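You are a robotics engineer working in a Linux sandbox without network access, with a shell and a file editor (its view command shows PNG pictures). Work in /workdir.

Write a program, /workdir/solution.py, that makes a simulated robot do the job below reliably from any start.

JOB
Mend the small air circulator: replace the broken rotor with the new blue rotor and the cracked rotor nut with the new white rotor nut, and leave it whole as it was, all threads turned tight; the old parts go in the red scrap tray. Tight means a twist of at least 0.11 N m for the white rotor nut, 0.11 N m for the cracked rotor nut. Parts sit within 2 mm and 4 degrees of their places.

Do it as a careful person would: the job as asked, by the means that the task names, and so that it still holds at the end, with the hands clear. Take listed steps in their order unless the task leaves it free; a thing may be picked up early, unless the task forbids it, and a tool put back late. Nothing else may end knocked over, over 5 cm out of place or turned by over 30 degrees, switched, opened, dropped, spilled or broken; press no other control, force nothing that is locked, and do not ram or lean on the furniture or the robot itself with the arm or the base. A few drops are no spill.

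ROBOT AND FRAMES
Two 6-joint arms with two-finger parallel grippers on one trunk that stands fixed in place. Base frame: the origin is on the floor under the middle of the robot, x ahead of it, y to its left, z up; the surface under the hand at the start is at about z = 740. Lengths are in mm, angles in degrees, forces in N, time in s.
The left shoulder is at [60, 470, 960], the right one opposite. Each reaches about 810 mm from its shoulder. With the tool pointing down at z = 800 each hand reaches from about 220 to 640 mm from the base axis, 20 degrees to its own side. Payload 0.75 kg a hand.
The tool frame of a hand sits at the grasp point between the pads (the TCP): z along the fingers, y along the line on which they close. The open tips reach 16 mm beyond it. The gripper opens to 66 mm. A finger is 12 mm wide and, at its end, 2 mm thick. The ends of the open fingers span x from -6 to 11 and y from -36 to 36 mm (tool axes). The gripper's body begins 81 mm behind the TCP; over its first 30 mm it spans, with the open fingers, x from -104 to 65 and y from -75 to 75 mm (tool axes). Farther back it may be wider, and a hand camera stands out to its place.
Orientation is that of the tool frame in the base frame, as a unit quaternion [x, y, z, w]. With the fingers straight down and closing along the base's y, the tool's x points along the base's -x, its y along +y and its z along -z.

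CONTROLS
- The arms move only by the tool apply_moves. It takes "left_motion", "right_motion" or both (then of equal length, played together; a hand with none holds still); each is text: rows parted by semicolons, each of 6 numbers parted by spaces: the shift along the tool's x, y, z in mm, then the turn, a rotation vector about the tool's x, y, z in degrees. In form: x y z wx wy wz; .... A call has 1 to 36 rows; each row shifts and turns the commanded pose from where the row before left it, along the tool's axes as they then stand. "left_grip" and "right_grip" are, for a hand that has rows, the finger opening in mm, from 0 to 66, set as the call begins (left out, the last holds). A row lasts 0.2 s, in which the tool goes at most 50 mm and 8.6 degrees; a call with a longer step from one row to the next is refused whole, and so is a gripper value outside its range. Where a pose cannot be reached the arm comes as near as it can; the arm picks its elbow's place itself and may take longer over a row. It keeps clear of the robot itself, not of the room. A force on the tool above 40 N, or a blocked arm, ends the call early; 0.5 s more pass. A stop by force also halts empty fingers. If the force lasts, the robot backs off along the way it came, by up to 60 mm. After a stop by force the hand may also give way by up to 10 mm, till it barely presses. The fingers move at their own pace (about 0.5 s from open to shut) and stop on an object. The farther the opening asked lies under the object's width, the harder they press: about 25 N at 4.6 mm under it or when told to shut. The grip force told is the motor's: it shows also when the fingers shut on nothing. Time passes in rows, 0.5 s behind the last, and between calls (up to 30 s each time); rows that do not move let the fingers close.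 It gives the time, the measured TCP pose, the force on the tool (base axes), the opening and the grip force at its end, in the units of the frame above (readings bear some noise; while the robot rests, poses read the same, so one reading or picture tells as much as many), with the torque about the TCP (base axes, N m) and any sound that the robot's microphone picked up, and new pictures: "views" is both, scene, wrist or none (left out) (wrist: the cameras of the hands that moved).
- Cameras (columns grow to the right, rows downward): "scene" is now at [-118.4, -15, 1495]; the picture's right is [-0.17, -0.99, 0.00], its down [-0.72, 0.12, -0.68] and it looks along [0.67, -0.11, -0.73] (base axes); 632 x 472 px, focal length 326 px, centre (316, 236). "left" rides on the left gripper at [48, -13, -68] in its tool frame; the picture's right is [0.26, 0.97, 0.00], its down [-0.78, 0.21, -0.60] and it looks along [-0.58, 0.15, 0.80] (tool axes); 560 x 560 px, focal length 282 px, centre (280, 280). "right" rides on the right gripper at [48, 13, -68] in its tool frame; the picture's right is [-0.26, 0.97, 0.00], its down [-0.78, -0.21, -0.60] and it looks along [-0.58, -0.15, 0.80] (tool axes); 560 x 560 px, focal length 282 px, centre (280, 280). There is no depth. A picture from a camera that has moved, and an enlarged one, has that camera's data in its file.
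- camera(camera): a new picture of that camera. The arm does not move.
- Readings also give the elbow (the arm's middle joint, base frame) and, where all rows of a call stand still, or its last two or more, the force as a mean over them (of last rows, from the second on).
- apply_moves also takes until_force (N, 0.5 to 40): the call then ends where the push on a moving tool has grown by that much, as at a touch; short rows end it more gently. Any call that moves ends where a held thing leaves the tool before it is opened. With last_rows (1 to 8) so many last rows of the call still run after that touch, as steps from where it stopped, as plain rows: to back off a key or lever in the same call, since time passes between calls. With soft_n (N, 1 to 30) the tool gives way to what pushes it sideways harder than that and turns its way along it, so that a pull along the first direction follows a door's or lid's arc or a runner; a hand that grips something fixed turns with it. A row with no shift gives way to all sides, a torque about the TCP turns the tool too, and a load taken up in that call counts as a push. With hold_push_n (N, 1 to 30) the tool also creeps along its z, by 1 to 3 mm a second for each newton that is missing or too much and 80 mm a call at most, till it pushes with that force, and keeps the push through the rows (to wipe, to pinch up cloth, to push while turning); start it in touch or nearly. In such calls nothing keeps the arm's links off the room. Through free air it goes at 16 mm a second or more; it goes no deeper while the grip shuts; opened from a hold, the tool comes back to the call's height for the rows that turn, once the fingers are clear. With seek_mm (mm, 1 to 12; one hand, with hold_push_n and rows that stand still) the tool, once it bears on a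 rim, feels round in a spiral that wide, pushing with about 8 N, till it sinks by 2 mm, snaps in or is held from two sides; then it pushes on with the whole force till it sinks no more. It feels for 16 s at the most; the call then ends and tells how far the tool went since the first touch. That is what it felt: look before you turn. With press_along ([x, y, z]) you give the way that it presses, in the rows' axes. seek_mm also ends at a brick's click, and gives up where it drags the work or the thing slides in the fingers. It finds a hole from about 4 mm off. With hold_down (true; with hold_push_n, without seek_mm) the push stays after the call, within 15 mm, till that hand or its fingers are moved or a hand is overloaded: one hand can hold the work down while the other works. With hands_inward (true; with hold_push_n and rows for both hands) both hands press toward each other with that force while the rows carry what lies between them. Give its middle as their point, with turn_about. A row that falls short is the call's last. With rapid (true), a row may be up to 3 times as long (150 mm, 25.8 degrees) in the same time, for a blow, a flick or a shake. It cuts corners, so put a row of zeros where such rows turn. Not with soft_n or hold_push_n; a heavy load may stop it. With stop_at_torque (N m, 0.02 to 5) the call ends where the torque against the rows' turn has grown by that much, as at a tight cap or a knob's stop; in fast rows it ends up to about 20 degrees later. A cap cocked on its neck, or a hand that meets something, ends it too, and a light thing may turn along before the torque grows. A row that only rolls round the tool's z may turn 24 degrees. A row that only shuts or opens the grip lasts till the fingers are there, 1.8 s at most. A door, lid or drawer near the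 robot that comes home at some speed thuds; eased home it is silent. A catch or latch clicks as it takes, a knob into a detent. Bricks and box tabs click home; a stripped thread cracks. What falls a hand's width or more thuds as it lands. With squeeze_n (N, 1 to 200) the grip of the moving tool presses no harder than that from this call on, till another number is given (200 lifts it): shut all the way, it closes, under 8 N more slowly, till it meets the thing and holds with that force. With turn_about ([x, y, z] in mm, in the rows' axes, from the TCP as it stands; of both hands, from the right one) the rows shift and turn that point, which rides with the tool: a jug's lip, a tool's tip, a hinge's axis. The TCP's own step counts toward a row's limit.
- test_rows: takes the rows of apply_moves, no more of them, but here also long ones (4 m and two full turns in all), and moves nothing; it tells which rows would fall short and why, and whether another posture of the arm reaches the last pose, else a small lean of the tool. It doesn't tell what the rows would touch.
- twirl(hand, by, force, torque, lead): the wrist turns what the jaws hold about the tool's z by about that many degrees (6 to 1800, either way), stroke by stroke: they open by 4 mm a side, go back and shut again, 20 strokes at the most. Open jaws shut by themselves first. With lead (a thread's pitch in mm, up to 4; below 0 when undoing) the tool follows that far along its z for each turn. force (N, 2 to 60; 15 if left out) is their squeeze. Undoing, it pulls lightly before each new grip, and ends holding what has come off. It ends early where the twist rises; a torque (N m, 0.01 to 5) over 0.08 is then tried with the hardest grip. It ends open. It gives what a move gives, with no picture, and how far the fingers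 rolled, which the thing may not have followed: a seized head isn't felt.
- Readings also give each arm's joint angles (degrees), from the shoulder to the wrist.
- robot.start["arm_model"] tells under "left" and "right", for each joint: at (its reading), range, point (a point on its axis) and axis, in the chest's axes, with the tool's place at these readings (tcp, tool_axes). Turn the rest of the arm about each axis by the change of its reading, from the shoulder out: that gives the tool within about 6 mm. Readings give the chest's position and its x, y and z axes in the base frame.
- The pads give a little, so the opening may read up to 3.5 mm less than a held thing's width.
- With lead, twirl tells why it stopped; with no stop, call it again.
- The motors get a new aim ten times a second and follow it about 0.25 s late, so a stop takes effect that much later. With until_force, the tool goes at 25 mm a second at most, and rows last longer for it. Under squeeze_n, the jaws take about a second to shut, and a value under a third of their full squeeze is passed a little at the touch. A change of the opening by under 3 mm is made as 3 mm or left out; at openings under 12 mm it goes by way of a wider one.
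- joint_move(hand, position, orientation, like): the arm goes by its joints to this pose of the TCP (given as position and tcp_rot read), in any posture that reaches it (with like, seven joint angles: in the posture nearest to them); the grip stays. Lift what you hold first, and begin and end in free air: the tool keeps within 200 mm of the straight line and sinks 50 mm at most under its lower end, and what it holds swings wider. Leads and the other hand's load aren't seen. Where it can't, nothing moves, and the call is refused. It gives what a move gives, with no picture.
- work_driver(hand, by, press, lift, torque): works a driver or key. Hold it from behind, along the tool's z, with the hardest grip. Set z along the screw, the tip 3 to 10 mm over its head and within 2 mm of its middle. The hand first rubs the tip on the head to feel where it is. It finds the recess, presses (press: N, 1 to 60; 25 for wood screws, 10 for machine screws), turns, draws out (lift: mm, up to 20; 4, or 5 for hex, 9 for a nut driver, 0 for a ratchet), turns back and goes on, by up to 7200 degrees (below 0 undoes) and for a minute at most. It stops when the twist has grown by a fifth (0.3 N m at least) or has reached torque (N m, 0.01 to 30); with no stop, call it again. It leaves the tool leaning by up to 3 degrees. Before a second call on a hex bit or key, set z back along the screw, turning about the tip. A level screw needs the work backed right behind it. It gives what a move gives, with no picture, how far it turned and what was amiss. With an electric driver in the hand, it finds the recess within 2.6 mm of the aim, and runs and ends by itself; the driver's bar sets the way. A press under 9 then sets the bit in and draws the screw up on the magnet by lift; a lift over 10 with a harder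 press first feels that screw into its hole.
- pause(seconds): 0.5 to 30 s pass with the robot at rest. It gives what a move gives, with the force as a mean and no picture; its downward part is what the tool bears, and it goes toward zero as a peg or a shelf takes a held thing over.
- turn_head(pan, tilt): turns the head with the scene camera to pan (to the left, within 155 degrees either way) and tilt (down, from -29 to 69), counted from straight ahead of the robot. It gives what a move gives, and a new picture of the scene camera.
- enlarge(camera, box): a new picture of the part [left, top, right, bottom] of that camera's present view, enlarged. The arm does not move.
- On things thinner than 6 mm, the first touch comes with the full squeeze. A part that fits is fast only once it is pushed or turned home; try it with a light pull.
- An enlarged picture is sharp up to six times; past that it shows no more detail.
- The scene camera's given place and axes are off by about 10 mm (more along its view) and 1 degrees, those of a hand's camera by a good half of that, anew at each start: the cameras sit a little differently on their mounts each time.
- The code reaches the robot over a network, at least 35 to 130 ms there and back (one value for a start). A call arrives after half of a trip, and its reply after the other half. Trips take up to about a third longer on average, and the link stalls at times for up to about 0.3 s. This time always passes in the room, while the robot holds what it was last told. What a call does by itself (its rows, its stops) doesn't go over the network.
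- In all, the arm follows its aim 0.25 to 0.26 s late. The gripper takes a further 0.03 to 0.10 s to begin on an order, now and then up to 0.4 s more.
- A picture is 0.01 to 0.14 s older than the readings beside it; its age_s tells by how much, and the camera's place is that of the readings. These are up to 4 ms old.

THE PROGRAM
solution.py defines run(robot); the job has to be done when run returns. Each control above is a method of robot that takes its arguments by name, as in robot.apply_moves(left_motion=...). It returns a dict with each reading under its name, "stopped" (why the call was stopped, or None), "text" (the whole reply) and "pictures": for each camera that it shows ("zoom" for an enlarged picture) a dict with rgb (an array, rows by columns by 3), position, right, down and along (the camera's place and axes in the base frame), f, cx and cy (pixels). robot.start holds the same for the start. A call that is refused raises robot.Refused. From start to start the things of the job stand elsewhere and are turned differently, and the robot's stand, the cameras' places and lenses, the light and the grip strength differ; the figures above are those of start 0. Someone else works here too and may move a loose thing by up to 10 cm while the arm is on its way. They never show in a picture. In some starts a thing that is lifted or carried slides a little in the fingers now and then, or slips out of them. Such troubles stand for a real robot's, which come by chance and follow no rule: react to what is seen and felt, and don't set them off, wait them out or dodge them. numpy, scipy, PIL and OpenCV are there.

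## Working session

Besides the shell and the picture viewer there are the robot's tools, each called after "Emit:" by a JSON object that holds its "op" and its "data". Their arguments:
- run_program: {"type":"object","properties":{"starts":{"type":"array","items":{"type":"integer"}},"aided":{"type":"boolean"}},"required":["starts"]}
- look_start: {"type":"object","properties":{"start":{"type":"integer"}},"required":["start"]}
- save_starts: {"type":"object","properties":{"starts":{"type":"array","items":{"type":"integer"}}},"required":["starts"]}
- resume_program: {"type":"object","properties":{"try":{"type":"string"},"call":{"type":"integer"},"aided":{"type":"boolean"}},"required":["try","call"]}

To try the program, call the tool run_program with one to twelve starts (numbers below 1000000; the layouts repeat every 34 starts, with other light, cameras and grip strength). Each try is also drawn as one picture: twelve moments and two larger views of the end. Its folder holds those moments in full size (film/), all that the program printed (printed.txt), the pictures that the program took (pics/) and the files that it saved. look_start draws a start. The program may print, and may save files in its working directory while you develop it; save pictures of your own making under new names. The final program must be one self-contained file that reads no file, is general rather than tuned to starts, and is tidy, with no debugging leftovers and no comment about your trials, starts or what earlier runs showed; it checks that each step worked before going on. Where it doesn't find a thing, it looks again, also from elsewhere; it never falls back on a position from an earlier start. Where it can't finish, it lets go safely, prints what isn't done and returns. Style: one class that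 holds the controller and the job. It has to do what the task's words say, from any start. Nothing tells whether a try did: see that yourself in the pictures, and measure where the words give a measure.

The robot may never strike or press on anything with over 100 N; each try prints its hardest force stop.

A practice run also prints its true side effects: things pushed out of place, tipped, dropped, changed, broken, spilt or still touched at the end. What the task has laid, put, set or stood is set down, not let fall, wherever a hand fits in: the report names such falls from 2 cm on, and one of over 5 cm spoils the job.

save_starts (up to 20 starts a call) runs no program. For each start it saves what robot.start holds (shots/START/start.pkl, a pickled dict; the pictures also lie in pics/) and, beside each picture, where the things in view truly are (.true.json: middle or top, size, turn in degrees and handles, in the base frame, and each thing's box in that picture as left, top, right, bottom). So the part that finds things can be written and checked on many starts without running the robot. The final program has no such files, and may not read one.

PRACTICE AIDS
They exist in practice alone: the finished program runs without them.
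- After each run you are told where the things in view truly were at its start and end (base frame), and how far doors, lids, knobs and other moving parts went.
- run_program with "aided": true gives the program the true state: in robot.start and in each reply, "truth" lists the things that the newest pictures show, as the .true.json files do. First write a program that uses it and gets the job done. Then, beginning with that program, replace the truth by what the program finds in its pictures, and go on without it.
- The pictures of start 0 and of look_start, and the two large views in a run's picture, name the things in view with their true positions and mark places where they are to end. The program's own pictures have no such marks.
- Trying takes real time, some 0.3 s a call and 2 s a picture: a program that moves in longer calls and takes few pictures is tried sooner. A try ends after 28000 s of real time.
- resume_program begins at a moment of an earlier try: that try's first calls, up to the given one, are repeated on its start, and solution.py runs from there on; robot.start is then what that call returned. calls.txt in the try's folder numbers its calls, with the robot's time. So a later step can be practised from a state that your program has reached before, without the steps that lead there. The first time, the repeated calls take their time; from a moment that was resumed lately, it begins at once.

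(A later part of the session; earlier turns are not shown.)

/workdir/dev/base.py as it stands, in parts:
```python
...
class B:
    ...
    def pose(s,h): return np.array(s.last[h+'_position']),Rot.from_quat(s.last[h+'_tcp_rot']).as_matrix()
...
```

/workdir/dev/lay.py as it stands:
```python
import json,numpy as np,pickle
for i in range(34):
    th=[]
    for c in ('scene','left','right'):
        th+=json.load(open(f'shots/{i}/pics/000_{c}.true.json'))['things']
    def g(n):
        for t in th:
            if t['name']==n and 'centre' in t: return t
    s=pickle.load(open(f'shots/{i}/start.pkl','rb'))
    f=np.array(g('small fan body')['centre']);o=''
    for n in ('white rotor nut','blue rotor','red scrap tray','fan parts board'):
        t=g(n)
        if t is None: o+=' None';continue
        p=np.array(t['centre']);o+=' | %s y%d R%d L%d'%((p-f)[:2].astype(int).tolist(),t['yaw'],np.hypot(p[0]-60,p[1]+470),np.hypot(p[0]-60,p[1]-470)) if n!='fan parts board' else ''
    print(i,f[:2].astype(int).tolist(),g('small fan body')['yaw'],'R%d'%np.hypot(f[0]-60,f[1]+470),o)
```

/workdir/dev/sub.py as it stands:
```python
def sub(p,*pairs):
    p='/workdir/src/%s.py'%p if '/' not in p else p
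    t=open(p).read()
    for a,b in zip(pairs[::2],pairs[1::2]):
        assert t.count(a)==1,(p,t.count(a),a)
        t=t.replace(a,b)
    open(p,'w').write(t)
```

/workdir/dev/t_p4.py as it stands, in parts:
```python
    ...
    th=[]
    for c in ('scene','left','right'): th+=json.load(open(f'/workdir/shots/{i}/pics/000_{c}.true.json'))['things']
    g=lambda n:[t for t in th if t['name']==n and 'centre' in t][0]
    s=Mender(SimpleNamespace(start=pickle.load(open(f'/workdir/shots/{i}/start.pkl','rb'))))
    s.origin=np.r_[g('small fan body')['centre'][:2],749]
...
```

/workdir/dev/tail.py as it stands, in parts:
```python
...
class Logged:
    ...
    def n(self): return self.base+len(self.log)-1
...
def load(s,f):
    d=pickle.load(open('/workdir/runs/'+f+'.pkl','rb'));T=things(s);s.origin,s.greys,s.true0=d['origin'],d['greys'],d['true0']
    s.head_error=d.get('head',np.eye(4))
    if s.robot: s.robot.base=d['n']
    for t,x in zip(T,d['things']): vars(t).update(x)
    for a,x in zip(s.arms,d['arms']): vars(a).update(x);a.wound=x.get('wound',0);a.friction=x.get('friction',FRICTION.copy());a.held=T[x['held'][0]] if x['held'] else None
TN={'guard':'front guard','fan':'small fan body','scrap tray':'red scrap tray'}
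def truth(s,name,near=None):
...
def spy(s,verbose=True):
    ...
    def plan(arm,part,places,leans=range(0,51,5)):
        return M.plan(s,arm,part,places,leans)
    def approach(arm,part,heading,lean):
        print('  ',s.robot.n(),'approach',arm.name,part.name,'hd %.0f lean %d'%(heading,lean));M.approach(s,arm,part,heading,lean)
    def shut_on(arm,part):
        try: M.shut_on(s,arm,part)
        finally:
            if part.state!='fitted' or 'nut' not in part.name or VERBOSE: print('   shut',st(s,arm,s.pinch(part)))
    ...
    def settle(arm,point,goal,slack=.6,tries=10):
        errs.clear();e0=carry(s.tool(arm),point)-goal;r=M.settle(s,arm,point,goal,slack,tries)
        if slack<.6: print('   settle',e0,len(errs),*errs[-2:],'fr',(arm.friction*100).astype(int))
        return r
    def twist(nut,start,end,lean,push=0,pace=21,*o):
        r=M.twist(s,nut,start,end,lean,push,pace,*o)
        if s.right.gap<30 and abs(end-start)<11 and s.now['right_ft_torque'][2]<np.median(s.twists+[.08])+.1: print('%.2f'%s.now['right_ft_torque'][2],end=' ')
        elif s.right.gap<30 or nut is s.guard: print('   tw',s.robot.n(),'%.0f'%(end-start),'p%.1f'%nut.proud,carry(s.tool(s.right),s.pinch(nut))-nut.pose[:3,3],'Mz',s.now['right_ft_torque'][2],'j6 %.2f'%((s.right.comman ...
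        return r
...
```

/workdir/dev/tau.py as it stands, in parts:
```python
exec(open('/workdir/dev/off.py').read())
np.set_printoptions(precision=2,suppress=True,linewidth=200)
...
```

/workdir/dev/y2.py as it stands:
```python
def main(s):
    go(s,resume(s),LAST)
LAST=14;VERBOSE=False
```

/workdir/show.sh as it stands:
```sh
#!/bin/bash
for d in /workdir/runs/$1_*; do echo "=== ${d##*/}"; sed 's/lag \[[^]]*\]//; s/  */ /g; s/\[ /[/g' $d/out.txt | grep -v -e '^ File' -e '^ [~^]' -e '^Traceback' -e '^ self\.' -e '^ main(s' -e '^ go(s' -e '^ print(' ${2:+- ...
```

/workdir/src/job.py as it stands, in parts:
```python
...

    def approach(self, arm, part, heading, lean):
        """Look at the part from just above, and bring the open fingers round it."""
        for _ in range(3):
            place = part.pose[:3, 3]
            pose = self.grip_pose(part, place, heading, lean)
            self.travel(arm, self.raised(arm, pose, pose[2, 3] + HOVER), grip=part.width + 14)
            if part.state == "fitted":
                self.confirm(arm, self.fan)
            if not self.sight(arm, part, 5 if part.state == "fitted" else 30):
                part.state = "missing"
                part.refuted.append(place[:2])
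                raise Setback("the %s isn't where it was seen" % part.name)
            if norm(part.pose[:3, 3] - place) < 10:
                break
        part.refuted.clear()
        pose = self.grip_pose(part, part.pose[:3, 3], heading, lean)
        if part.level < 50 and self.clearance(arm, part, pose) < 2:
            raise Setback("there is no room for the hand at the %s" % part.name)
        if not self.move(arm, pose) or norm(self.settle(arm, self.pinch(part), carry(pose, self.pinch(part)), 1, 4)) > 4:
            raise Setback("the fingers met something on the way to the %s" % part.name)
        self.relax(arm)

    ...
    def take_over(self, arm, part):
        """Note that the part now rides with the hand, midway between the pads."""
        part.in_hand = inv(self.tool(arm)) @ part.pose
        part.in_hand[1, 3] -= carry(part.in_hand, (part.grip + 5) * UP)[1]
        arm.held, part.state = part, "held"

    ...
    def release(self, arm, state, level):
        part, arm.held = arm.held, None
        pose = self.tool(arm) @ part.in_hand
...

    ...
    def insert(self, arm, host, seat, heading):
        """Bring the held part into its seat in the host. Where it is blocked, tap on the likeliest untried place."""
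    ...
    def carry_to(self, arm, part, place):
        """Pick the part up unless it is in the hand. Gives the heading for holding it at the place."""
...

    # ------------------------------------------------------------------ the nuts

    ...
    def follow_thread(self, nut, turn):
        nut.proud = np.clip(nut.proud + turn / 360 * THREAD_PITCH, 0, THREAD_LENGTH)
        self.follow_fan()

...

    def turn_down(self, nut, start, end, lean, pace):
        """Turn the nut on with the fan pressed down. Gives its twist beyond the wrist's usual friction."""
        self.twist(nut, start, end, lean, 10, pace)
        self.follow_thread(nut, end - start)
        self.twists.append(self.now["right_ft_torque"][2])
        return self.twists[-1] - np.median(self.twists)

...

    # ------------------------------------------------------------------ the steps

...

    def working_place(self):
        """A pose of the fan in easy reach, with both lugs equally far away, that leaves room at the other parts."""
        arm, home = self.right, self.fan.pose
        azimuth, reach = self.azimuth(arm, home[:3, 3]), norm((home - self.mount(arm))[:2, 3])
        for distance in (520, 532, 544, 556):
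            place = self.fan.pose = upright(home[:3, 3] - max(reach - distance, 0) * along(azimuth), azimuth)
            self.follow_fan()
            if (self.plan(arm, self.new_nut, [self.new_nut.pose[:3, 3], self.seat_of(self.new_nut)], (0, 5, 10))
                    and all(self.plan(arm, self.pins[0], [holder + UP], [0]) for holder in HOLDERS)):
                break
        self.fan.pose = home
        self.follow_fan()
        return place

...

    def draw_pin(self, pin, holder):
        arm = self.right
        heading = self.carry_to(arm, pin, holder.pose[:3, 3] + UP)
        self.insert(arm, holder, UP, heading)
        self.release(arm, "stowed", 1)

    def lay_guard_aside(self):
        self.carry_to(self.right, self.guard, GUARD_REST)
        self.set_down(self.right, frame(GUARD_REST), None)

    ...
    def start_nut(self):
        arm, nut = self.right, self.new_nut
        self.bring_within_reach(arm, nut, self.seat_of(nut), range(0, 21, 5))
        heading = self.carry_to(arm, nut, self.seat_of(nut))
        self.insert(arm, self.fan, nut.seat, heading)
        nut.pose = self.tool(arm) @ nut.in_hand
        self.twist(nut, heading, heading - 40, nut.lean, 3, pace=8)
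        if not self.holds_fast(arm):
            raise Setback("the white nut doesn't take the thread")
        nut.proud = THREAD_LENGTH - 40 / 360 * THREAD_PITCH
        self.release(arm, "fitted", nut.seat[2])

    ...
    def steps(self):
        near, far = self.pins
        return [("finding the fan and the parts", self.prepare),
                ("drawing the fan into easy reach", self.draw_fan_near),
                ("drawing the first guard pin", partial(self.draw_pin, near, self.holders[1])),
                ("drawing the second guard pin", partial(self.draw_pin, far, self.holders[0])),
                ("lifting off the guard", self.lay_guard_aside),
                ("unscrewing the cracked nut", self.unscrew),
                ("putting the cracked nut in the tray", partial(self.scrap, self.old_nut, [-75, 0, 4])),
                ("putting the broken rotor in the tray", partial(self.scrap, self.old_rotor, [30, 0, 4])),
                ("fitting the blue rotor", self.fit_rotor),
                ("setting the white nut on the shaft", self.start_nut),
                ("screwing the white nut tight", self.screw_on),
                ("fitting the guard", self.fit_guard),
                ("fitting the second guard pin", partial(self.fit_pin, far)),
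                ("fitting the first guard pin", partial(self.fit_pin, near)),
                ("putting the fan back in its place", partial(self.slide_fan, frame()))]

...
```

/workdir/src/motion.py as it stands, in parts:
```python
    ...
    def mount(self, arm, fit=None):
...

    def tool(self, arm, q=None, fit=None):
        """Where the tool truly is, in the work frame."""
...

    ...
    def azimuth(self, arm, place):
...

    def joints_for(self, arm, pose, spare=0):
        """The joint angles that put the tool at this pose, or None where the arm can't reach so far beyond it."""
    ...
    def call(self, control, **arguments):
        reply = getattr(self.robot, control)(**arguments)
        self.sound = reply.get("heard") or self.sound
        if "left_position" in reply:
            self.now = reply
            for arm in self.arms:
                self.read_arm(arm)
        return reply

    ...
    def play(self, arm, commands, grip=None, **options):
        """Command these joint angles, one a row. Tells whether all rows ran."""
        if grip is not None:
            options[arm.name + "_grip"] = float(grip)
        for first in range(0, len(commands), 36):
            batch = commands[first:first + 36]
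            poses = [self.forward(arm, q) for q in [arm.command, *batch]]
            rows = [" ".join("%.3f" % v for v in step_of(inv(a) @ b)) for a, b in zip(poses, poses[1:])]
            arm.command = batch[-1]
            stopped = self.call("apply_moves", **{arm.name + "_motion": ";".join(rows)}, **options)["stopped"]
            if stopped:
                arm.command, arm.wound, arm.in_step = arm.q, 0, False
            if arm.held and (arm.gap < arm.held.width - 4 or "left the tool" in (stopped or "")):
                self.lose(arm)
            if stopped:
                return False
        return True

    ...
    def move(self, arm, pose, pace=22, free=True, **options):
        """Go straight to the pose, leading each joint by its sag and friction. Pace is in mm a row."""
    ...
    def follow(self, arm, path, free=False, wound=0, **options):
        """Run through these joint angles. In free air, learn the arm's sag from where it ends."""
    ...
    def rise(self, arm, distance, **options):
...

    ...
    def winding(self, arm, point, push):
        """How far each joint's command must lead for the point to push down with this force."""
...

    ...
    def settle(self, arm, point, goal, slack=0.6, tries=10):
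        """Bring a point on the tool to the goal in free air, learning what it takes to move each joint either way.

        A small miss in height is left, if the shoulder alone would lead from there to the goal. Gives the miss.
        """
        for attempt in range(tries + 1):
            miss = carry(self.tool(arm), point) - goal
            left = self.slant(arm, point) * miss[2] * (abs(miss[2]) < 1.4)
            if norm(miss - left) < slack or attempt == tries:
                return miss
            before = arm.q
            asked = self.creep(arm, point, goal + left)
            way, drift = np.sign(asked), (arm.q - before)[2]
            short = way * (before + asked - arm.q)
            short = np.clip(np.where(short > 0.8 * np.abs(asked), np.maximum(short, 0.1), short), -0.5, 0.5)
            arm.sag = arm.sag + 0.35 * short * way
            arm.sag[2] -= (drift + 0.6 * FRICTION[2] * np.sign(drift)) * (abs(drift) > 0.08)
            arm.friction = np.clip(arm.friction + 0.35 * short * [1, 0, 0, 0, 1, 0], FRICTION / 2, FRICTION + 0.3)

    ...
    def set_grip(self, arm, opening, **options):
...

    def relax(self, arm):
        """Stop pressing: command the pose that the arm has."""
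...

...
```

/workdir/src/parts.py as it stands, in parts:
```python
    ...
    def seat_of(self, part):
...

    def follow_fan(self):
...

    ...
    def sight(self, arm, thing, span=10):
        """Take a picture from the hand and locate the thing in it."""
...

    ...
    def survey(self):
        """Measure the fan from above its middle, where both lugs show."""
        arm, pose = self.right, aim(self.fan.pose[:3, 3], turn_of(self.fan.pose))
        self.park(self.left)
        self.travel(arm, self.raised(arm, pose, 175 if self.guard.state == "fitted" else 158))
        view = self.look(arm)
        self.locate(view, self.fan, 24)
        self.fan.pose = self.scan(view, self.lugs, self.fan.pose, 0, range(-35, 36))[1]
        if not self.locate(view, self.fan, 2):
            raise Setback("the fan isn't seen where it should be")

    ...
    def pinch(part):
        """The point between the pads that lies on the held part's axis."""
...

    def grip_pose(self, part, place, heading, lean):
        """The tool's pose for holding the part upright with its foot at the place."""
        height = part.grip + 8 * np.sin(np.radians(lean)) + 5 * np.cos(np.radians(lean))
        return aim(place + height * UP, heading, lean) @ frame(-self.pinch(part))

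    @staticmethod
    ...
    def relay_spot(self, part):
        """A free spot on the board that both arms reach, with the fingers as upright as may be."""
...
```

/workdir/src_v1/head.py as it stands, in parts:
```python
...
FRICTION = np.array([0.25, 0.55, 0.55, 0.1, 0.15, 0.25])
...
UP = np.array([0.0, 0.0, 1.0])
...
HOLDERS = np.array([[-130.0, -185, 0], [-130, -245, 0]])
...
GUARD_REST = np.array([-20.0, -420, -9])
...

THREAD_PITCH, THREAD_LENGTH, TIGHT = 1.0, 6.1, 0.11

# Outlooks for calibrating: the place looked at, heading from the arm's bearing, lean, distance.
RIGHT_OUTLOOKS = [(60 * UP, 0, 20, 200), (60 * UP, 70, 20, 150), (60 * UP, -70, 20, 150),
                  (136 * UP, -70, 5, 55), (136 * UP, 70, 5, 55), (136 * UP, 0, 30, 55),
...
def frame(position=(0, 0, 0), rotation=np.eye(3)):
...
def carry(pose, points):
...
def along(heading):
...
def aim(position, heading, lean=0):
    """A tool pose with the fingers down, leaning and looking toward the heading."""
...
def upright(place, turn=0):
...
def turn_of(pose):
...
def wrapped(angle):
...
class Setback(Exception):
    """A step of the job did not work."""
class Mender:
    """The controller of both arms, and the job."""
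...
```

View /workdir/start0/pics/000_scene.png

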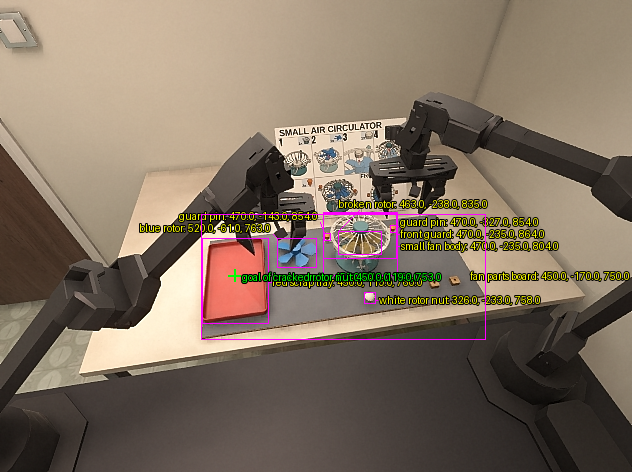

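```bash
cd /workdir && python3 dev/lay.py; cat dev/off.py; ./show.sh 053 '^ [0-9]* \(loc\|creep\)' 150 | awk '/start7/{p=1} /start8/{p=0} p' | head -120
```

```text
0 [470, -235] -90.0 R472  | [-144, 2] y18 R356 L751 | [50, 174] y-90 R615 L702 | [-20, 354] y-90 R706 L524
1 [420, -85] -90.0 R527  | [-41, -150] y-95 R396 L773 | [50, 174] y-90 R693 L559 | [-20, 354] y-90 R813 L394
2 [470, -185] -90.0 R499  | [-180, -186] y149 R250 L871 | [50, 174] y-90 R649 L665 | [-20, 354] y-90 R748 L492
3 [420, -185] -90.0 R459  | [-27, -188] y-152 R346 L906 | [50, 174] y-90 R615 L632 | [-20, 354] y-90 R723 L454
4 [520, -235] -90.0 R516  | [-92, -202] y-89 R369 L978 | [50, 174] y-90 R653 L736 | [-20, 354] y-90 R735 L562
5 [470, -135] -90.0 R529  | [-167, -65] y144 R363 L712 | [50, 174] y-90 R686 L630 | [-20, 354] y-90 R791 L463
6 [420, -85] -90.0 R527  | [37, -177] y-146 R448 L832 | [50, 174] y-90 R693 L559 | [-20, 354] y-90 R813 L394
7 [470, -35] -90.0 R597  | [-160, -192] y81 R348 L740 | [50, 174] y-90 R763 L566 | [-20, 354] y-90 R880 L418
8 [470, -135] -90.0 R529  | [-88, 141] y24 R574 L564 | [50, 174] y-90 R686 L630 | [-20, 354] y-90 R791 L463
9 [420, -185] -90.0 R459  | [7, -161] y66 R387 L894 | [50, 174] y-90 R615 L632 | [-20, 354] y-90 R723 L454
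10 [470, -135] -90.0 R529  | [-153, -87] y149 R357 L738 | [50, 174] y-90 R686 L630 | [-20, 354] y-90 R791 L463
11 [420, -135] -90.0 R491  | [-147, -81] y-54 R331 L718 | [-49, 191] y97 R611 L517 | [-20, 354] y-90 R768 L422
12 [520, -235] -90.0 R516  | [-21, -162] y-98 R445 L971 | [50, 174] y-90 R653 L736 | [-20, 354] y-90 R735 L562
13 [420, -85] -90.0 R527  | [-94, -169] y68 R342 L771 | [50, 174] y-90 R693 L559 | [-20, 354] y-90 R813 L394
14 [420, -235] -90.0 R429  | [-37, -172] y135 R329 L934 | [50, 174] y-90 R579 L670 | [-20, 354] y-90 R680 L488
15 [420, -85] -90.0 R527  | [39, -183] y150 R447 L838 | [50, 174] y-90 R693 L559 | [-20, 354] y-90 R813 L394
16 [470, -135] -90.0 R529  | [-169, 24] y-113 R432 L629 | [50, 174] y-90 R686 L630 | [-20, 354] y-90 R791 L463
17 [520, -185] -90.0 R541  | [-133, 70] y53 R482 L670 | [50, 174] y-90 R686 L701 | [-20, 354] y-90 R775 L533
18 [470, -135] -90.0 R529  | [-173, -36] y-9 R381 L683 | [50, 174] y-90 R686 L630 | [-20, 354] y-90 R791 L463
19 [420, -85] -90.0 R527  | [-21, -180] y4 R396 L809 | [50, 174] y-90 R693 L559 | [-20, 354] y-90 R813 L394
20 [470, -85] -90.0 R562  | [-135, -22] y-148 R455 L639 | [29, 183] y-90 R717 L575 | [-20, 354] y-90 R835 L438
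21 [420, -185] -90.0 R459  | [-57, 164] y14 R541 L576 | [50, 174] y-90 R615 L632 | [-20, 354] y-90 R723 L454
22 [520, -185] -90.0 R541  | [-115, -143] y-147 R373 L869 | [50, 174] y-90 R686 L701 | [-20, 354] y-90 R775 L533
23 [420, -185] -90.0 R459  | [-24, -134] y-69 R368 L857 | [50, 174] y-90 R615 L632 | [-20, 354] y-90 R723 L454
24 [470, -185] -90.0 R499  | [-30, -183] y33 R393 L920 | [50, 174] y-90 R649 L665 | [-20, 354] y-90 R748 L492
25 [420, -85] -90.0 R527  | [-141, -138] y-132 R330 L726 | [50, 174] y-90 R693 L559 | [-20, 354] y-90 R813 L394
26 [470, -35] -90.0 R597  | [20, -178] y-116 R500 L807 | [50, 174] y-90 R763 L566 | [-20, 354] y-90 R880 L418
27 [470, -135] -90.0 R529  | [-157, -78] y137 R360 L728 | [50, 174] y-90 R686 L630 | [-20, 354] y-90 R791 L463
28 [470, -85] -90.0 R562  | [13, -137] y-46 R490 L811 | [50, 174] y-90 R723 L597 | [-20, 354] y-90 R835 L438
29 [420, -85] -90.0 R527  | [-32, -179] y84 R387 L803 | [50, 174] y-90 R693 L559 | [-20, 354] y-90 R813 L394
30 [570, -185] -90.0 R584  | [16, -135] y122 R546 L949 | [-2, 183] y-4 R690 L693 | [-20, 354] y-90 R805 L575
31 [520, -135] -90.0 R569  | [-154, -193] y-154 R337 L854 | [-35, 185] y99 R671 L597 | [-20, 354] y-90 R817 L506
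32 [470, -135] -90.0 R529  | [-178, -121] y9 R315 L762 | [50, 174] y-90 R686 L630 | [-20, 354] y-90 R791 L463
33 [470, -35] -90.0 R597  | [-149, 30] y66 R533 L541 | [50, 174] y-90 R763 L566 | [-20, 354] y-90 R880 L418
"""offline helpers"""
import sys,pickle,glob,subprocess,numpy as np,cv2
sys.path.insert(0,'/workdir')
src=''.join(open('/workdir/src/%s.py'%n).read() for n in('head','motion','vision','parts','job'))+open('/workdir/dev/tail.py').read()
exec(src)
def mk(run):
    L=pickle.load(open('/workdir/runs/%s/log.pkl'%run,'rb'))
    st=L[0][2]
    if 'arm_model' not in st: st=dict(st,arm_model=pickle.load(open('/workdir/shots/0/start.pkl','rb'))['arm_model'])
    s=Mender(SimpleNamespace(start=st));s.robot=None
    return s,L
def lview(f):
    d=pickle.load(open(f,'rb'));v=SimpleNamespace(**d['view']);v.image=cv2.imdecode(d['png'],1)[...,::-1].astype(np.float32)/d['grey'];v.hidden=cv2.imdecode(d['hid'],0);return d,v
=== 053_start7
202/0.91 177/0.85 201/0.85 89/0.91 79/1.00 68/0.63 80/1.00 128/1.00 117/1.00 
 search white rotor nut [-157.5 -192.5 0. ] y0.0 t0.0 T [-160, -192, 0] y171 t0
 search blue rotor [50. 174. 0.] y-24.0 t0.0 T [50, 174, 0] y0 t0
 search scrap tray [-20. 350. 0.] y-6.0 t0.0 T [-20, 354, 0] y0 t0
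## 0 drawing the fan into easy reach
 49 approach right guard hd 24 lean 12
 shut 56 pt [-1.5 -0.7 132.7] F [-2.3 -3. -0.5] Mz 0.04 gap 40.8
 tw 57 47 p0.0 [-33.3 -24.1 38.4] Mz -0.38 j6 -0.81 
== dump s01 call 63 t 116.6
## 1 drawing the first guard pin
 63 approach right guard pin hd 45 lean 0
 79 lower [32. -87.2 114.8] to 105.8/8: 110.6/1.2 109.8/0.0 109.7/0.8 108.8/4.1 108.7/8.7 108.6/11.4 [33.1 -86. ]
 SOUND 80 pop
 shut 80 pt [32.8 -85.4 108.6] F [-2.6 -0.8 7.5] Mz -0.02 gap 14.9
 87 hold guard pin h29 s1.00 o0 d [0.4 -0.5 -0. ] [-0.4 -0.2 1.9] [-130.6 -244.7 24.8] y35.3 t0.3 T [-131, -245, 25] y35 t1
 settle [-0.6 -0.6 2.5] 8 [1.3 0.1 -0.1] [-1.4 0.1 -0.2] fr [22 55 55 10 7 25]
 100 lower [-129.9 -243.8 15.4] to 10.7/3: 14.2/2.6 13.5/1.5 10.6/1.6 [-129.8 -243.9]
 104 lower [-129.8 -243.9 10.6] to 2.7/3: 8.3/2.1 6.8/2.4 4.8/2.0 3.1/2.7 [-129.5 -244.3]
== dump s02 call 106 t 157.6
## 2 drawing the second guard pin
 106 approach right guard pin hd 45 lean 5
 122 lower [-95.7 44.2 114.9] to 105.9/8: 113.2/1.3 112.4/2.2 111.2/2.0 109.4/6.0 109.4/5.1 109.3/12.2 [-95.1 45.9]
 shut 123 pt [-95.5 46.1 109.4] F [-4.5 -5.6 7.1] Mz 0.03 gap 15.6
 129 lower [-93.3 46.3 111.6] to 109.3/3: 109.6/2.8 [-95.3 46.6]
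 135 lower [-95.2 48.2 109.6] to 105.9/12: 109.7/1.9 109.1/8.0 108.9/11.9 108.9/11.9 108.8/15.9 [-93.2 51.5]
 shut 136 pt [-92.4 51.5 109.1] F [-1. -2.6 13. ] Mz 0.14 gap 15.6
 SOUND 137 pop
 147 hold guard pin h31 s1.00 o2 d [1.9 -2.1 -0.6] [0.2 -0.9 0.9] [-131.7 -187.4 24.4] y11.6 t2.9 T [-132, -187, 24] y7 t3
 settle [1.1 1. 3.6] 2 [1.4 0.3 0.5] [-0.2 -0.1 0. ] fr [28 55 55 10 8 25]
 156 lower [-128.5 -184. 16.2] to 10.7/3: 14.6/1.5 12.5/1.7 11.5/3.9 11.5/3.8 11.4/4.6 [-128.1 -183.8]
 157 lower [-128.1 -183.8 11.4] to 2.7/3: 11.1/7.2 [-128.3 -184. ]
 settle [-0.1 0.8 -1.7] 3 [0.3 -0.9 -0.2] [-0. -0.4 -0. ] fr [20 55 55 10 13 25]
 165 lower [-127.7 -184.2 15.5] to 10.7/3: 13.9/0.6 11.9/2.1 11.8/3.6 11.8/5.6 [-128.1 -183.9]
 166 lower [-128.1 -183.9 11.8] to 2.7/3: 11.6/7.6 [-128.1 -184. ]
 settle [1.7 -0.5 -1.9] 8 [0.4 -1.4 -0.3] [2.1 1.6 0.3] fr [23 55 55 10 7 25]
 178 lower [-127.1 -181.5 15.1] to 10.7/3: 13.8/2.0 12.6/1.8 12.0/4.8 [-127. -181.5]
 179 lower [-127. -181.5 12. ] to 2.7/3: 11.5/7.9 [-126.9 -181.7]
 settle [2.4 1.9 -1.9] 5 [0.7 -0.1 0.1] [0.1 -0. 0.1] fr [26 55 55 10 7 25]
 189 lower [-129.1 -183.1 14.9] to 10.7/3: 12.6/0.7 11.6/1.6 11.3/3.0 10.5/3.2 [-130.9 -185.4]
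 193 lower [-130.9 -185.4 10.5] to 2.7/3: 9.6/4.4 7.2/3.0 4.8/1.6 3.0/5.0 [-130. -185.2]
== dump s03 call 195 t 241.7
## 3 lifting off the guard
 195 approach right guard hd 44 lean 0
 shut 205 pt [-35.2 -22.8 130.7] F [0.5 1.8 0.2] Mz 0.03 gap 40.8
 210 hold guard h113 s0.93 o0 d [0.1 -0.1 0. ] [1.1 0.1 0.4] [-22.5 -419.5 19. ] y-0.2 t0.2 T [-23, -419, 18] y0 t0
== dump s04 call 213 t 267.6
## 4 fitting the guard
 217 approach right guard hd -0 lean 0
 shut 225 pt [-20.1 -418.7 29.2] F [-0.4 0. 0.7] Mz -0.03 gap 40.8
 230 hold guard h100 s0.81 o0 d [0.3 -0.1 -0. ] [-0.4 -0.1 -0.4] [-32.6 -21.2 115.4] y42.2 t0.6 T [-33, -21, 114] y42 t1
 settle [1.4 1.1 3.3] 3 [-0.1 -0.3 0.2] [0.3 0.1 -0.7] fr [25 55 55 10 13 25]
 236 lower [-33.7 -21.8 104. ] to 99.7/3: 101.1/-1.1 100.1/-0.3 [-32. -19.7]
 239 lower [-32. -19.7 100.1] to 94.5/3: 99.7/1.3 99.7/3.0 99.7/6.8 [-28.5 -17.3]
 244 lower [-27.8 -15.8 99.6] to 92.0/4: 99.8/1.4 99.5/1.8 99.7/3.9 99.7/6.8 [-23.4 -11.1]
 settle [12.8 11.7 -4. ] 8 [0.9 0.8 -2.5] [-0.7 -0.8 -2.3] fr [25 55 55 10 7 25]
 257 lower [-35.7 -22.9 102.3] to 99.7/3: 103.3/-0.5 102.3/-1.0 101.4/0.0 99.4/-0.8 [-35.2 -22. ]
 263 lower [-35.2 -22. 99.4] to 94.5/3: 99.4/-1.4 99.4/-0.1 98.0/4.2 97.9/2.4 96.4/1.4 94.9/5.7 [-34.8 -21.7]
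 273 lower [-35. -21.9 93.4] to 92.0/4: 93.5/-1.8 93.5/0.0 93.4/3.8 93.4/3.8 93.4/1.3 93.4/2.7 93.4/4.3 93.4/4.9 93.3/12.4 [-34.6 -21.4]
== dump s05 call 280 t 340.1
## 5 fitting the second guard pin
 280 approach right guard pin hd 12 lean 5
 292 lower [-130.1 -186.3 23.8] to 14.7/4: 20.7/2.1 20.1/2.2 18.8/2.3 17.5/4.3 17.1/7.2 [-130.6 -186.8]
 shut 293 pt [-130.8 -185.4 17. ] F [-0.8 -2.1 8.7] Mz 0.02 gap 15.6
 299 hold guard pin h38 s1.00 o0 d [-0. -1.1 0. ] [-1.1 -0.1 2.6] [-95.2 49. 117.2] y41.7 t1.2 T [-96, 49, 117] y37 t1
 settle [-1.5 -0.9 2.1] 8 [0.5 -0.1 -0.1] [0.4 0.5 0.3] fr [23 55 55 10 21 25]
 313 lower [-96.3 47.5 108.2] to 102.6/3: 107.4/2.0 107.2/2.1 103.8/2.2 102.7/1.1 [-97.3 47.4]
 317 lower [-97.3 47.4 102.7] to 94.6/3: 100.2/-0.1 99.9/2.4 99.5/2.7 99.4/7.1 [-96.7 48.1]
 settle [0.5 1.6 -7. ] 8 [-0.7 -0.2 0.6] [1.2 -0.3 0.4] fr [25 55 55 10 14 25]
 333 lower [-95.8 46. 108.6] to 102.6/3: 109.2/0.3 110.1/0.2 108.8/-0.4 107.2/1.8 104.1/1.1 103.7/0.7 102.9/0.6 [-97.2 43.3]
 341 lower [-97.2 43.3 102.9] to 94.6/3: 105.5/0.3 105.7/0.9 103.9/2.4 102.2/1.2 101.2/1.8 98.7/1.2 96.1/2.0 94.6/1.5 [-96.1 46.3]
 SOUND 357 snap
 358 lower [-96.1 47. 126.1] to 113.6/8: 125.5/0.5 119.9/0.2 119.4/1.7 118.2/7.3 118.2/9.2 [-97.1 46.3]
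== dump s06 call 360 t 412.8
## 6 fitting the first guard pin
 360 approach right guard pin hd 35 lean 0
 373 lower [-127.8 -244.7 23. ] to 13.9/4: 22.2/1.8 19.3/2.5 18.0/3.2 16.6/6.1 16.5/8.6 [-126.4 -243.7]
 shut 374 pt [-126.6 -243.1 16.3] F [-4.2 -2.6 9. ] Mz 0.01 gap 14.9
 380 hold guard pin h26 s0.87 o1 d [0.1 2. -0.1] [-0.3 -0.3 2.4] [25.9 -91.9 115.4] y42.7 t2.4 T [26, -92, 116] y42 t1
 settle [-2.6 -1.1 -1.9] 3 [1.3 0.6 0.6] [-0.4 0.2 -1.2] fr [29 55 55 10 28 25]
 390 lower [28.2 -89.1 106.8] to 102.5/3: 106.5/-0.4 107.7/-0.5 106.9/-0.6 105.8/1.7 102.3/1.0 [28.4 -89.4]
 396 lower [28.4 -89.4 102.3] to 94.5/3: 102.0/0.0 102.1/1.3 101.1/6.1 98.8/2.4 98.4/4.0 98.0/6.0 [29.9 -88.3]
 settle [2.1 3.1 -0.9] 5 [0.5 0.5 0. ] [0.2 0.2 -0.1] fr [26 55 55 10 24 25]
 409 lower [29.4 -89.8 107.9] to 102.5/3: 107.7/-0.5 108.7/-0.4 108.5/1.1 106.5/1.7 105.7/2.1 105.6/2.6 102.5/1.8 [26.8 -91.2]
 415 lower [26.8 -91.2 102.5] to 94.5/3: 102.7/-0.8 102.7/-0.3 102.6/0.1 102.0/1.0 101.4/3.0 101.2/3.6 [30.8 -87.9]
 settle [3. 2.3 -1.6] 8 [-0.6 -0.4 1.6] [0.1 0.1 0.2] fr [26 55 55 10 7 25]
 429 lower [27.9 -90.3 107.7] to 102.5/3: 106.8/-0.3 105.1/0.6 104.8/1.1 104.3/1.6 102.6/2.2 [26.9 -91.2]
 436 lower [26.9 -91.2 102.6] to 94.5/3: 102.5/0.7 102.5/0.6 101.1/1.6 100.6/2.7 97.6/2.8 97.2/3.3 93.1/1.7 [28.7 -89.5]
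 452 lower [29.3 -88.6 124.7] to 113.5/8: 121.6/-0.3 121.6/2.0 119.5/1.2 119.3/1.7 118.9/3.6 118.3/8.1 [32.3 -86.1]
 SOUND 453 snap
 458 lower [32.3 -86.1 118.3] to 113.5/16: 117.7/1.0 117.6/9.5 117.5/9.7 117.5/12.1 117.4/16.4 117.3/18.6 [32. -86.8]
== dump s07 call 460 t 500.7
## 7 putting the fan back in its place
 464 approach right guard hd 68 lean 12
 shut 476 pt [-34.5 -23.2 132.1] F [-1.7 -0.7 -0.5] Mz -0.01 gap 40.8
 tw 477 -43 p0.0 [6. 42.2 42.3] Mz 0.11 j6 0.52 
 483 approach right guard hd 48 lean 12
 shut 492 pt [-38.9 19.6 133.7] F [-0.1 -0.5 -0.3] Mz -0.01 gap 40.8
 tw 493 -2 p0.0 [8.8 1.9 42.5] Mz 0.16 j6 -0.26 
 499 approach right guard hd 49 lean 12
 shut 507 pt [-38.3 20.2 134.5] F [0. -0.1 -0.8] Mz 0.05 gap 40.6
 tw 508 -3 p0.0 [10.8 3.3 43.7] Mz 0.11 j6 -0.14 
 514 approach right guard hd 49 lean 12
 shut 522 pt [-37.8 19.8 132.2] F [0.7 0.6 0.5] Mz 0.05 gap 40.8
 tw 523 -4 p0.0 [8.9 3.5 41.1] Mz 0.11 j6 0.19 
 SETBACK 525 []
While putting the fan back in its place: the fan doesn't slide to its place.
 531 approach right guard hd 49 lean 12
 shut 541 pt [-36.7 20.7 135.4] F [-1.4 -2.8 0.6] Mz -0.03 gap 40.6
 tw 542 -3 p0.0 [10.5 2.4 44.9] Mz 0.08 j6 -0.11 
 548 approach right guard hd 49 lean 12
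 shut 557 pt [-37.2 19.3 134.8] F [-3.7 -4.4 -0.1] Mz -0.02 gap 40.6
 tw 558 -3 p0.0 [8.8 1.1 43.4] Mz 0.15 j6 0.08 
 564 approach right guard hd 49 lean 12
 shut 572 pt [-35.7 19.6 131.7] F [-0.1 -0.3 -1.4] Mz 0.02 gap 40.8
 tw 573 -4 p0.0 [6.9 2.2 39.4] Mz 0.05 j6 -0.05 
 579 approach right guard hd 49 lean 12
 shut 589 pt [-36. 20.3 134.8] F [-3.5 -3.8 0.4] Mz -0.02 gap 40.6
 tw 590 -3 p0.0 [8.4 3. 43.2] Mz 0.15 j6 -0.04 
 SETBACK 592 []
```

```bash
cd /workdir && rm -rf src_v2 && cp -r src src_v2 && cat > /tmp/ed.py <<'EOF'
exec(open('/workdir/dev/sub.py').read())
import re
def cut(p,a,b,new):
    p='/workdir/src/%s.py'%p;t=open(p).read();i=t.index(a);j=t.index(b,i);open(p,'w').write(t[:i]+new+t[j:])
sub('head','''THREAD_PITCH, THREAD_LENGTH, TIGHT = 1.0, 6.1, 0.11
''','''THREAD_PITCH, THREAD_LENGTH, TIGHT = 1.0, 6.1, 0.11
STROKE = 135
EASY_REACH = 550
''')
sub('motion','0.6 * FRICTION[2] * np.sign(drift)','0.3 * FRICTION[2] * np.sign(drift)',
'''        reply = getattr(self.robot, control)(**arguments)
''','''        try:
            reply = getattr(self.robot, control)(**arguments)
        except self.robot.Refused as refusal:
            raise Setback("the robot refused a call (%s)" % refusal)
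''','''            arm.command = batch[-1]
            stopped = self.call("apply_moves", **{arm.name + "_motion": ";".join(rows)}, **options)["stopped"]
''','''            stopped = self.call("apply_moves", **{arm.name + "_motion": ";".join(rows)}, **options)["stopped"]
            arm.command = batch[-1]
''')
sub('parts','''    def grip_pose(self, part, place, heading, lean):
        """The tool's pose for holding the part upright with its foot at the place."""
        height = part.grip + 8 * np.sin(np.radians(lean)) + 5 * np.cos(np.radians(lean))
        return aim(place + height * UP, heading, lean) @ frame(-self.pinch(part))
''','''    def grip_pose(self, part, place, heading, lean, roll=0):
        """The tool's pose for holding the part upright with its foot at the place."""
        height = part.grip + 8 * np.sin(np.radians(lean)) + 5 * np.cos(np.radians(lean))
        return aim(place + height * UP, heading, lean) @ upright(0, -roll) @ frame(-self.pinch(part))
''','range(-35, 36)','range(-40, 41)')
sub('job','''    def approach(self, arm, part, heading, lean):''','''    def approach(self, arm, part, heading, lean, roll=0):''',
'pose = self.grip_pose(part, place, heading, lean)\n','pose = self.grip_pose(part, place, heading, lean, roll)\n',
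'pose = self.grip_pose(part, part.pose[:3, 3], heading, lean)\n','pose = self.grip_pose(part, part.pose[:3, 3], heading, lean, roll)\n')
cut('job','    # ------------------------------------------------------------------ the nuts','    def turn_down(','''    # ------------------------------------------------------------------ turning

    def stand_over(self, part, roll):
        """Bring the open right hand round a part on the fan's axis, as upright as the reach allows."""
        arm, place = self.right, part.pose[:3, 3]
        heading = self.azimuth(arm, place)
        for part.lean in range(16):
            if self.joints_for(arm, self.grip_pose(part, place + 8 * UP, heading, part.lean), 4) is not None:
                break
        self.approach(arm, part, heading, part.lean, roll)

    def twist(self, part, roll, push=0, pace=21):
        """Roll the right hand to this angle from its arm's bearing, while it pushes down on the part."""
        arm = self.right
        path = np.linspace(arm.q, np.r_[arm.q[:5], -roll], int(abs(roll + arm.q[5]) / pace) + 2)
        if not self.follow(arm, [arm.q] * (2 if push else 0) + list(path),
                           wound=self.winding(arm, self.pinch(part), push), rapid=True):
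            raise Setback("the hand was stopped at the %s" % part.name)

    def let_go(self, part):
        self.relax(self.right)
        self.set_grip(self.right, part.width + 14)

    def wrench(self, part, turn, push):
        """Turn a part on the fan's axis while pushing down on it. Gives how far the fan turned along."""
        before = turn_of(self.fan.pose)
        self.stand_over(part, -turn / 2)
        self.shut_on(self.right, part)
        self.twist(part, turn / 2, push, pace=4)
        self.let_go(part)
        self.fan.pose = self.fan.pose @ upright(0, turn / 2)
        self.survey()
        return wrapped(turn_of(self.fan.pose) - before)

    def turn_fan(self, heading):
        """Turn the closed fan on the spot by the guard's hub, which may slip in the fingers."""
        for _ in range(6):
            turn = wrapped(heading - turn_of(self.fan.pose))
            if abs(turn) < 8:
                return
            self.wrench(self.guard, np.clip(1.1 * turn + 3 * np.sign(turn), -60, 60), 0)
        raise Setback("the fan doesn't turn on its board")

    def present(self, pin):
        """Turn the fan if this pin's lug is too far away for an upright hand."""
        def reach(heading):
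            return norm((carry(upright(self.fan.pose[:3, 3], heading), pin.seat) - self.mount(self.right)[:3, 3])[:2])

        if reach(turn_of(self.fan.pose)) > EASY_REACH + 16:
            self.survey()
            self.turn_fan(min(range(-90, 91, 3), key=lambda heading: (max(reach(heading), EASY_REACH), abs(heading))))

    def swing_back(self, nut, roll):
        """Let go of the nut, turn the open hand back and centre it for the next stroke."""
        arm, point = self.right, self.pinch(nut)
        self.let_go(nut)
        self.twist(nut, roll)
        self.sight(arm, self.fan, 6)
        self.settle(arm, point, carry(self.grip_pose(nut, nut.pose[:3, 3], 0, nut.lean), point), 0.8, 4)
        self.relax(arm)

    def follow_thread(self, nut, turn):
        nut.proud = np.clip(nut.proud + turn / 360 * THREAD_PITCH, 0, THREAD_LENGTH)
        self.follow_fan()

    def unscrew(self):
        arm, nut = self.right, self.old_nut
        if nut.state != "fitted":
            return
        self.survey()
        for push in (10, 16, 22) if nut.proud == 0 else ():
            turned = self.wrench(nut, 28, push)
            if turned < 8:
                break
            self.wrench(nut, -turned, 0)
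        self.stand_over(nut, -STROKE)
        turns = nut.proud / THREAD_PITCH
        while turns < 2 * THREAD_LENGTH / THREAD_PITCH:
            self.shut_on(arm, nut)
            self.twist(nut, STROKE, 8)
            self.follow_thread(nut, 2 * STROKE)
            turns += STROKE / 180
            if turns > THREAD_LENGTH / THREAD_PITCH + 0.7 and self.comes_off(nut):
                return
            self.swing_back(nut, -STROKE)
        raise Setback("the cracked nut doesn't come off")

    def comes_off(self, nut):
        """Lift the gripped nut a little, and keep it if the fan stays behind."""
        arm, low = self.right, self.tool(self.right)
        self.take_over(arm, nut)
        self.rise(arm, 10)
        if self.tool(arm)[2, 3] > low[2, 3] + 5 and self.sight(arm, self.fan, 4):
            nut.lean, nut.in_hand = 0, frame(nut.in_hand[:3, 3], aim(0, 0)[:3, :3])
            self.rise(arm, 12)
            return True
        self.move(arm, low, free=False)
        arm.held, nut.state = None, "fitted"
        return False

    def screw_on(self):
        """Run the white nut down till its twist shows it tight, and find it tight again under a new grip."""
        arm, nut = self.right, self.new_nut
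        self.survey()
        self.stand_over(nut, STROKE)
        tight = False
        for _ in range(14):
            self.shut_on(arm, nut)
            if nut.proud - STROKE / 180 * THREAD_PITCH > 0.5:
                self.turn_down(nut, STROKE, -STROKE, 21)
            else:
                was_tight = tight
                end, tight = self.feel_down(nut, 3 if tight else 10)
                if was_tight and tight and STROKE - end < 40:
                    self.let_go(nut)
                    return
            self.swing_back(nut, STROKE)
        raise Setback("the white nut doesn't get tight")

''')
cut('job','    def turn_down(','    # ------------------------------------------------------------------ the steps','''    def turn_down(self, nut, start, end, pace):
        """Turn the nut on with the fan pressed down. Gives its twist beyond the wrist's usual friction."""
        self.twist(nut, end, 10, pace)
        self.follow_thread(nut, end - start)
        self.twists.append(self.now["right_ft_torque"][2])
        return self.twists[-1] - np.median(self.twists)

    def feel_down(self, nut, step):
        """Make a stroke in short steps till the twist is high, or stays raised as the fan slips.

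        Gives the last roll, and whether that happened.
        """
        roll, raised = STROKE, 0
        while roll - step >= -STROKE:
            twist = self.turn_down(nut, roll, roll - step, 8)
            roll, raised = roll - step, raised + step if twist > TIGHT else 0
            if twist > 1.8 * TIGHT or raised > 22:
                return roll, True
            step = 3.5 if twist > 0.6 * TIGHT else min(2 * step, 10)
        return roll, False

''')
cut('job','    def working_place(','    def lay_guard_aside(','''    def draw_pin(self, pin, holder):
        arm = self.right
        if pin.state == "fitted":
            self.present(pin)
        if pin.state != "stowed":
            self.insert(arm, holder, UP, self.carry_to(arm, pin, holder.pose[:3, 3] + UP))
            self.release(arm, "stowed", 1)

''')
sub('job','''        nut.pose = self.tool(arm) @ nut.in_hand
        self.twist(nut, heading, heading - 40, nut.lean, 3, pace=8)
''','''        foot = nut.in_hand[:3, 3]
        axis = frame(carry(self.tool(arm), foot))
        self.move(arm, axis @ upright(0, -30) @ inv(axis) @ self.tool(arm), free=False, wound=self.winding(arm, foot, 3))
''','THREAD_LENGTH - 40 / 360 * THREAD_PITCH','THREAD_LENGTH',
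'''        arm = self.right
        if pin.state != "fitted":
            heading = self.carry_to(arm, pin, self.seat_of(pin))
''','''        arm = self.right
        if arm.held is not pin:
            self.present(pin)
        if pin.state != "fitted":
            heading = self.carry_to(arm, pin, self.seat_of(pin))
''','''                ("drawing the fan into easy reach", self.draw_fan_near),
''','','''("putting the fan back in its place", partial(self.slide_fan, frame()))''','''("turning the fan back as it stood", partial(self.turn_fan, 0))''')
sub('/workdir/dev/tail.py','''    def approach(arm,part,heading,lean):
        print('  ',s.robot.n(),'approach',arm.name,part.name,'hd %.0f lean %d'%(heading,lean));M.approach(s,arm,part,heading,lean)''','''    def approach(arm,part,heading,lean,roll=0):
        print('  ',s.robot.n(),'approach',arm.name,part.name,'hd %.0f lean %d roll %d'%(heading,lean,roll));M.approach(s,arm,part,heading,lean,roll)''',
'''    def twist(nut,start,end,lean,push=0,pace=21,*o):
        r=M.twist(s,nut,start,end,lean,push,pace,*o)''','''    def twist(nut,end,push=0,pace=21):
        start=-s.right.q[5];r=M.twist(s,nut,end,push,pace)''','abs(end-start)<11 and','abs(end-start)<12 and')
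EOF
python3 /tmp/ed.py && sed -i 's/LAST=14/LAST=99/' dev/y2.py && cat > dev/t_plan.py <<'EOF'
exec(open('/workdir/dev/off.py').read())
import json
for i in range(34):
    th=[]
    for c in ('scene','left','right'): th+=json.load(open(f'/workdir/shots/{i}/pics/000_{c}.true.json'))['things']
    g=lambda n:[t for t in th if t['name']==n and 'centre' in t][0]
    s=Mender(SimpleNamespace(start=pickle.load(open(f'/workdir/shots/{i}/start.pkl','rb'))))
    s.origin=np.r_[g('small fan body')['centre'][:2],749]
    for t,n in((s.new_nut,'white rotor nut'),(s.new_rotor,'blue rotor'),(s.tray,'red scrap tray')):
        t.pose=upright(np.r_[np.array(g(n)['centre'][:2])-s.origin[:2],0],g(n)['yaw']+90);t.state='loose'
    s.survey=lambda:0
    def tf(h): s.fan.pose=upright(s.fan.pose[:3,3],h);s.follow_fan()
    s.turn_fan=tf
    o='%d R%d'%(i,norm((s.fan.pose-s.mount(s.right))[:2,3]))
    L=lambda d:getattr(d,'lean',None)
    for p,h in zip(s.pins,HOLDERS[::-1]):
        s.present(p);o+=' y%d:%s'%(turn_of(s.fan.pose),L(s.plan(s.right,p,[p.pose[:3,3],h+UP])))
    o+=' g %s'%L(s.plan(s.right,s.guard,[s.guard.pose[:3,3],GUARD_REST]))
    s.guard.state='loose';s.guard.pose=upright(GUARD_REST);s.guard.level=-9
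    for p,h in zip(s.pins,HOLDERS): p.state='stowed';p.pose=frame(h+UP);p.level=1
    s.approach=lambda *a:0;s.stand_over(s.old_nut,0);o+=' sw%d'%s.old_nut.lean
    for p in(s.old_nut,s.old_rotor):
        try: sp=s.relay_spot(p);o+=' spot %s %s'%(sp[:2].astype(int),[L(s.plan(a,p,[sp])) for a in s.arms])
        except Setback: o+=' NOSPOT'
    for p in(s.new_rotor,s.new_nut):
        d=s.plan(s.right,p,[p.pose[:3,3],s.seat_of(p)],range(0,21,5))
        o+=' | '+('direct %d h%d'%(d.lean,d.headings[0]-s.azimuth(s.right,p.pose[:3,3])) if d else 'relay %s'%[L(s.plan(a,p,[p.pose[:3,3]])) for a in s.arms])
        p.state='fitted'
    print(o.replace('  ',' '))
print(s.left.axes,s.left.at,s.right.limits)
EOF
python3 dev/t_plan.py
```

```text
0 R472 y0:0 y0:0 g 0 sw0 spot [-160 230] [0, 0] spot [-160 190] [0, 0] | direct 10 h0 | direct 0 h105
1 R527 y0:0 y39:0 g 0 sw0 spot [-160  80] [0, 0] spot [-160  80] [0, 0] | relay [0, None] | direct 0 h-105
2 R499 y0:0 y0:0 g 0 sw0 spot [-160 180] [0, 0] spot [-160 180] [0, 0] | direct 20 h0 | direct 0 h0
3 R459 y0:0 y0:0 g 0 sw0 spot [-160 180] [0, 0] spot [-160 180] [0, 0] | direct 10 h0 | direct 0 h0
4 R516 y0:0 y0:0 g 0 sw0 spot [-160 230] [0, 0] spot [-160 190] [5, 0] | relay [None, 25] | direct 0 h-15
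5 R529 y0:0 y33:0 g 0 sw0 spot [-160 130] [0, 0] spot [-160 130] [0, 0] | relay [15, 30] | direct 0 h15
6 R527 y0:0 y39:0 g 0 sw0 spot [-160  80] [0, 0] spot [-160  80] [0, 0] | relay [0, None] | direct 0 h0
7 R597 y0:0 y84:0 g 15 sw5 spot [-160  30] [0, 0] spot [-160  80] [0, 0] | relay [0, None] | direct 10 h-30
8 R529 y0:0 y33:0 g 0 sw0 spot [-160 130] [0, 0] spot [-160  70] [5, 0] | relay [15, 30] | direct 0 h30
9 R459 y0:0 y0:0 g 0 sw0 spot [-160 180] [0, 0] spot [-160 180] [0, 0] | direct 10 h0 | direct 0 h-120
10 R529 y0:0 y33:0 g 0 sw0 spot [-160 130] [0, 0] spot [-160 130] [0, 0] | relay [15, 30] | direct 0 h30
11 R491 y0:0 y0:0 g 0 sw0 spot [-160 130] [0, 0] spot [-160  90] [0, 0] | direct 10 h0 | direct 0 h30
12 R516 y0:0 y0:0 g 0 sw0 spot [-160 230] [0, 0] spot [-160 190] [5, 0] | relay [None, 25] | direct 0 h-75
13 R527 y0:0 y39:0 g 0 sw0 spot [-160  80] [0, 0] spot [-160  80] [0, 0] | relay [0, None] | direct 0 h-15
14 R429 y0:0 y0:0 g 0 sw0 spot [-160 230] [0, 0] spot [-160 190] [0, 0] | direct 0 h45 | direct 0 h15
15 R527 y0:0 y39:0 g 0 sw0 spot [-160  80] [0, 0] spot [-160  80] [0, 0] | relay [0, None] | direct 0 h0
16 R529 y0:0 y33:0 g 0 sw0 spot [-160 130] [0, 0] spot [-160 130] [0, 0] | relay [15, 30] | direct 0 h30
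17 R541 y0:0 y33:0 g 0 sw0 spot [-160 180] [0, 0] spot [-160 180] [0, 0] | relay [35, 35] | direct 0 h90
18 R529 y0:0 y33:0 g 0 sw0 spot [-160 130] [0, 0] spot [-160 130] [0, 0] | relay [15, 30] | direct 0 h15
19 R527 y0:0 y39:0 g 0 sw0 spot [-160  80] [0, 0] spot [-160  80] [0, 0] | relay [0, None] | direct 0 h0
20 R562 y0:0 y57:0 g 0 sw0 spot [-160  80] [0, 0] spot [-160 100] [0, 0] | relay [0, None] | direct 5 h-45
21 R459 y0:0 y0:0 g 0 sw0 spot [-160 180] [0, 0] spot [-160 180] [0, 0] | direct 10 h0 | direct 0 h30
22 R541 y0:0 y33:0 g 0 sw0 spot [-160 180] [0, 0] spot [-160 180] [0, 0] | relay [35, 35] | direct 0 h75
23 R459 y0:0 y0:0 g 0 sw0 spot [-160 180] [0, 0] spot [-160 180] [0, 0] | direct 10 h0 | direct 10 h0
24 R499 y0:0 y0:0 g 0 sw0 spot [-160 180] [0, 0] spot [-160 180] [0, 0] | direct 20 h0 | direct 0 h15
25 R527 y0:0 y39:0 g 0 sw0 spot [-160  80] [0, 0] spot [-160  80] [0, 0] | relay [0, None] | direct 0 h30
26 R597 y0:0 y84:0 g 15 sw5 spot [-160  30] [0, 0] spot [-160  80] [0, 0] | relay [0, None] | direct 10 h0
27 R529 y0:0 y33:0 g 0 sw0 spot [-160 130] [0, 0] spot [-160 130] [0, 0] | relay [15, 30] | direct 0 h29
28 R562 y0:0 y57:0 g 0 sw0 spot [-160  80] [0, 0] spot [-160 100] [0, 0] | relay [10, None] | direct 5 h60
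29 R527 y0:0 y39:0 g 0 sw0 spot [-160  80] [0, 0] spot [-160  80] [0, 0] | relay [0, None] | direct 0 h0
30 R584 y0:0 y57:0 g 10 sw2 spot [-160 180] [5, 0] spot [-160 180] [5, 5] | relay [35, 35] | direct 5 h75
31 R569 y0:0 y54:0 g 5 sw0 spot [-160 130] [0, 0] spot [-160 100] [5, 0] | relay [10, 30] | direct 5 h0
32 R529 y0:0 y33:0 g 0 sw0 spot [-160 130] [0, 0] spot [-160 130] [0, 0] | relay [15, 30] | direct 0 h0
33 R597 y0:0 y84:0 g 15 sw5 spot [-160  80] [0, 0] spot [-160 130] [0, 15] | relay [0, None] | direct 10 h-30
[[ 0.   0.  -1. ]
 [ 0.7  0.8  0. ]
 [ 0.7  0.8  0. ]
 [-0.7  0.6  0.2]
 [ 0.7  0.8 -0. ]
 [ 0.  -0.   1. ]] [40.6  8.1 91.5  0.  81.7 40.3] [[-175.  175.]
 [-104.   70.]
 [   2.  178.]
 [-175.  175.]
 [-105.  126.]
 [-175.  175.]]
```

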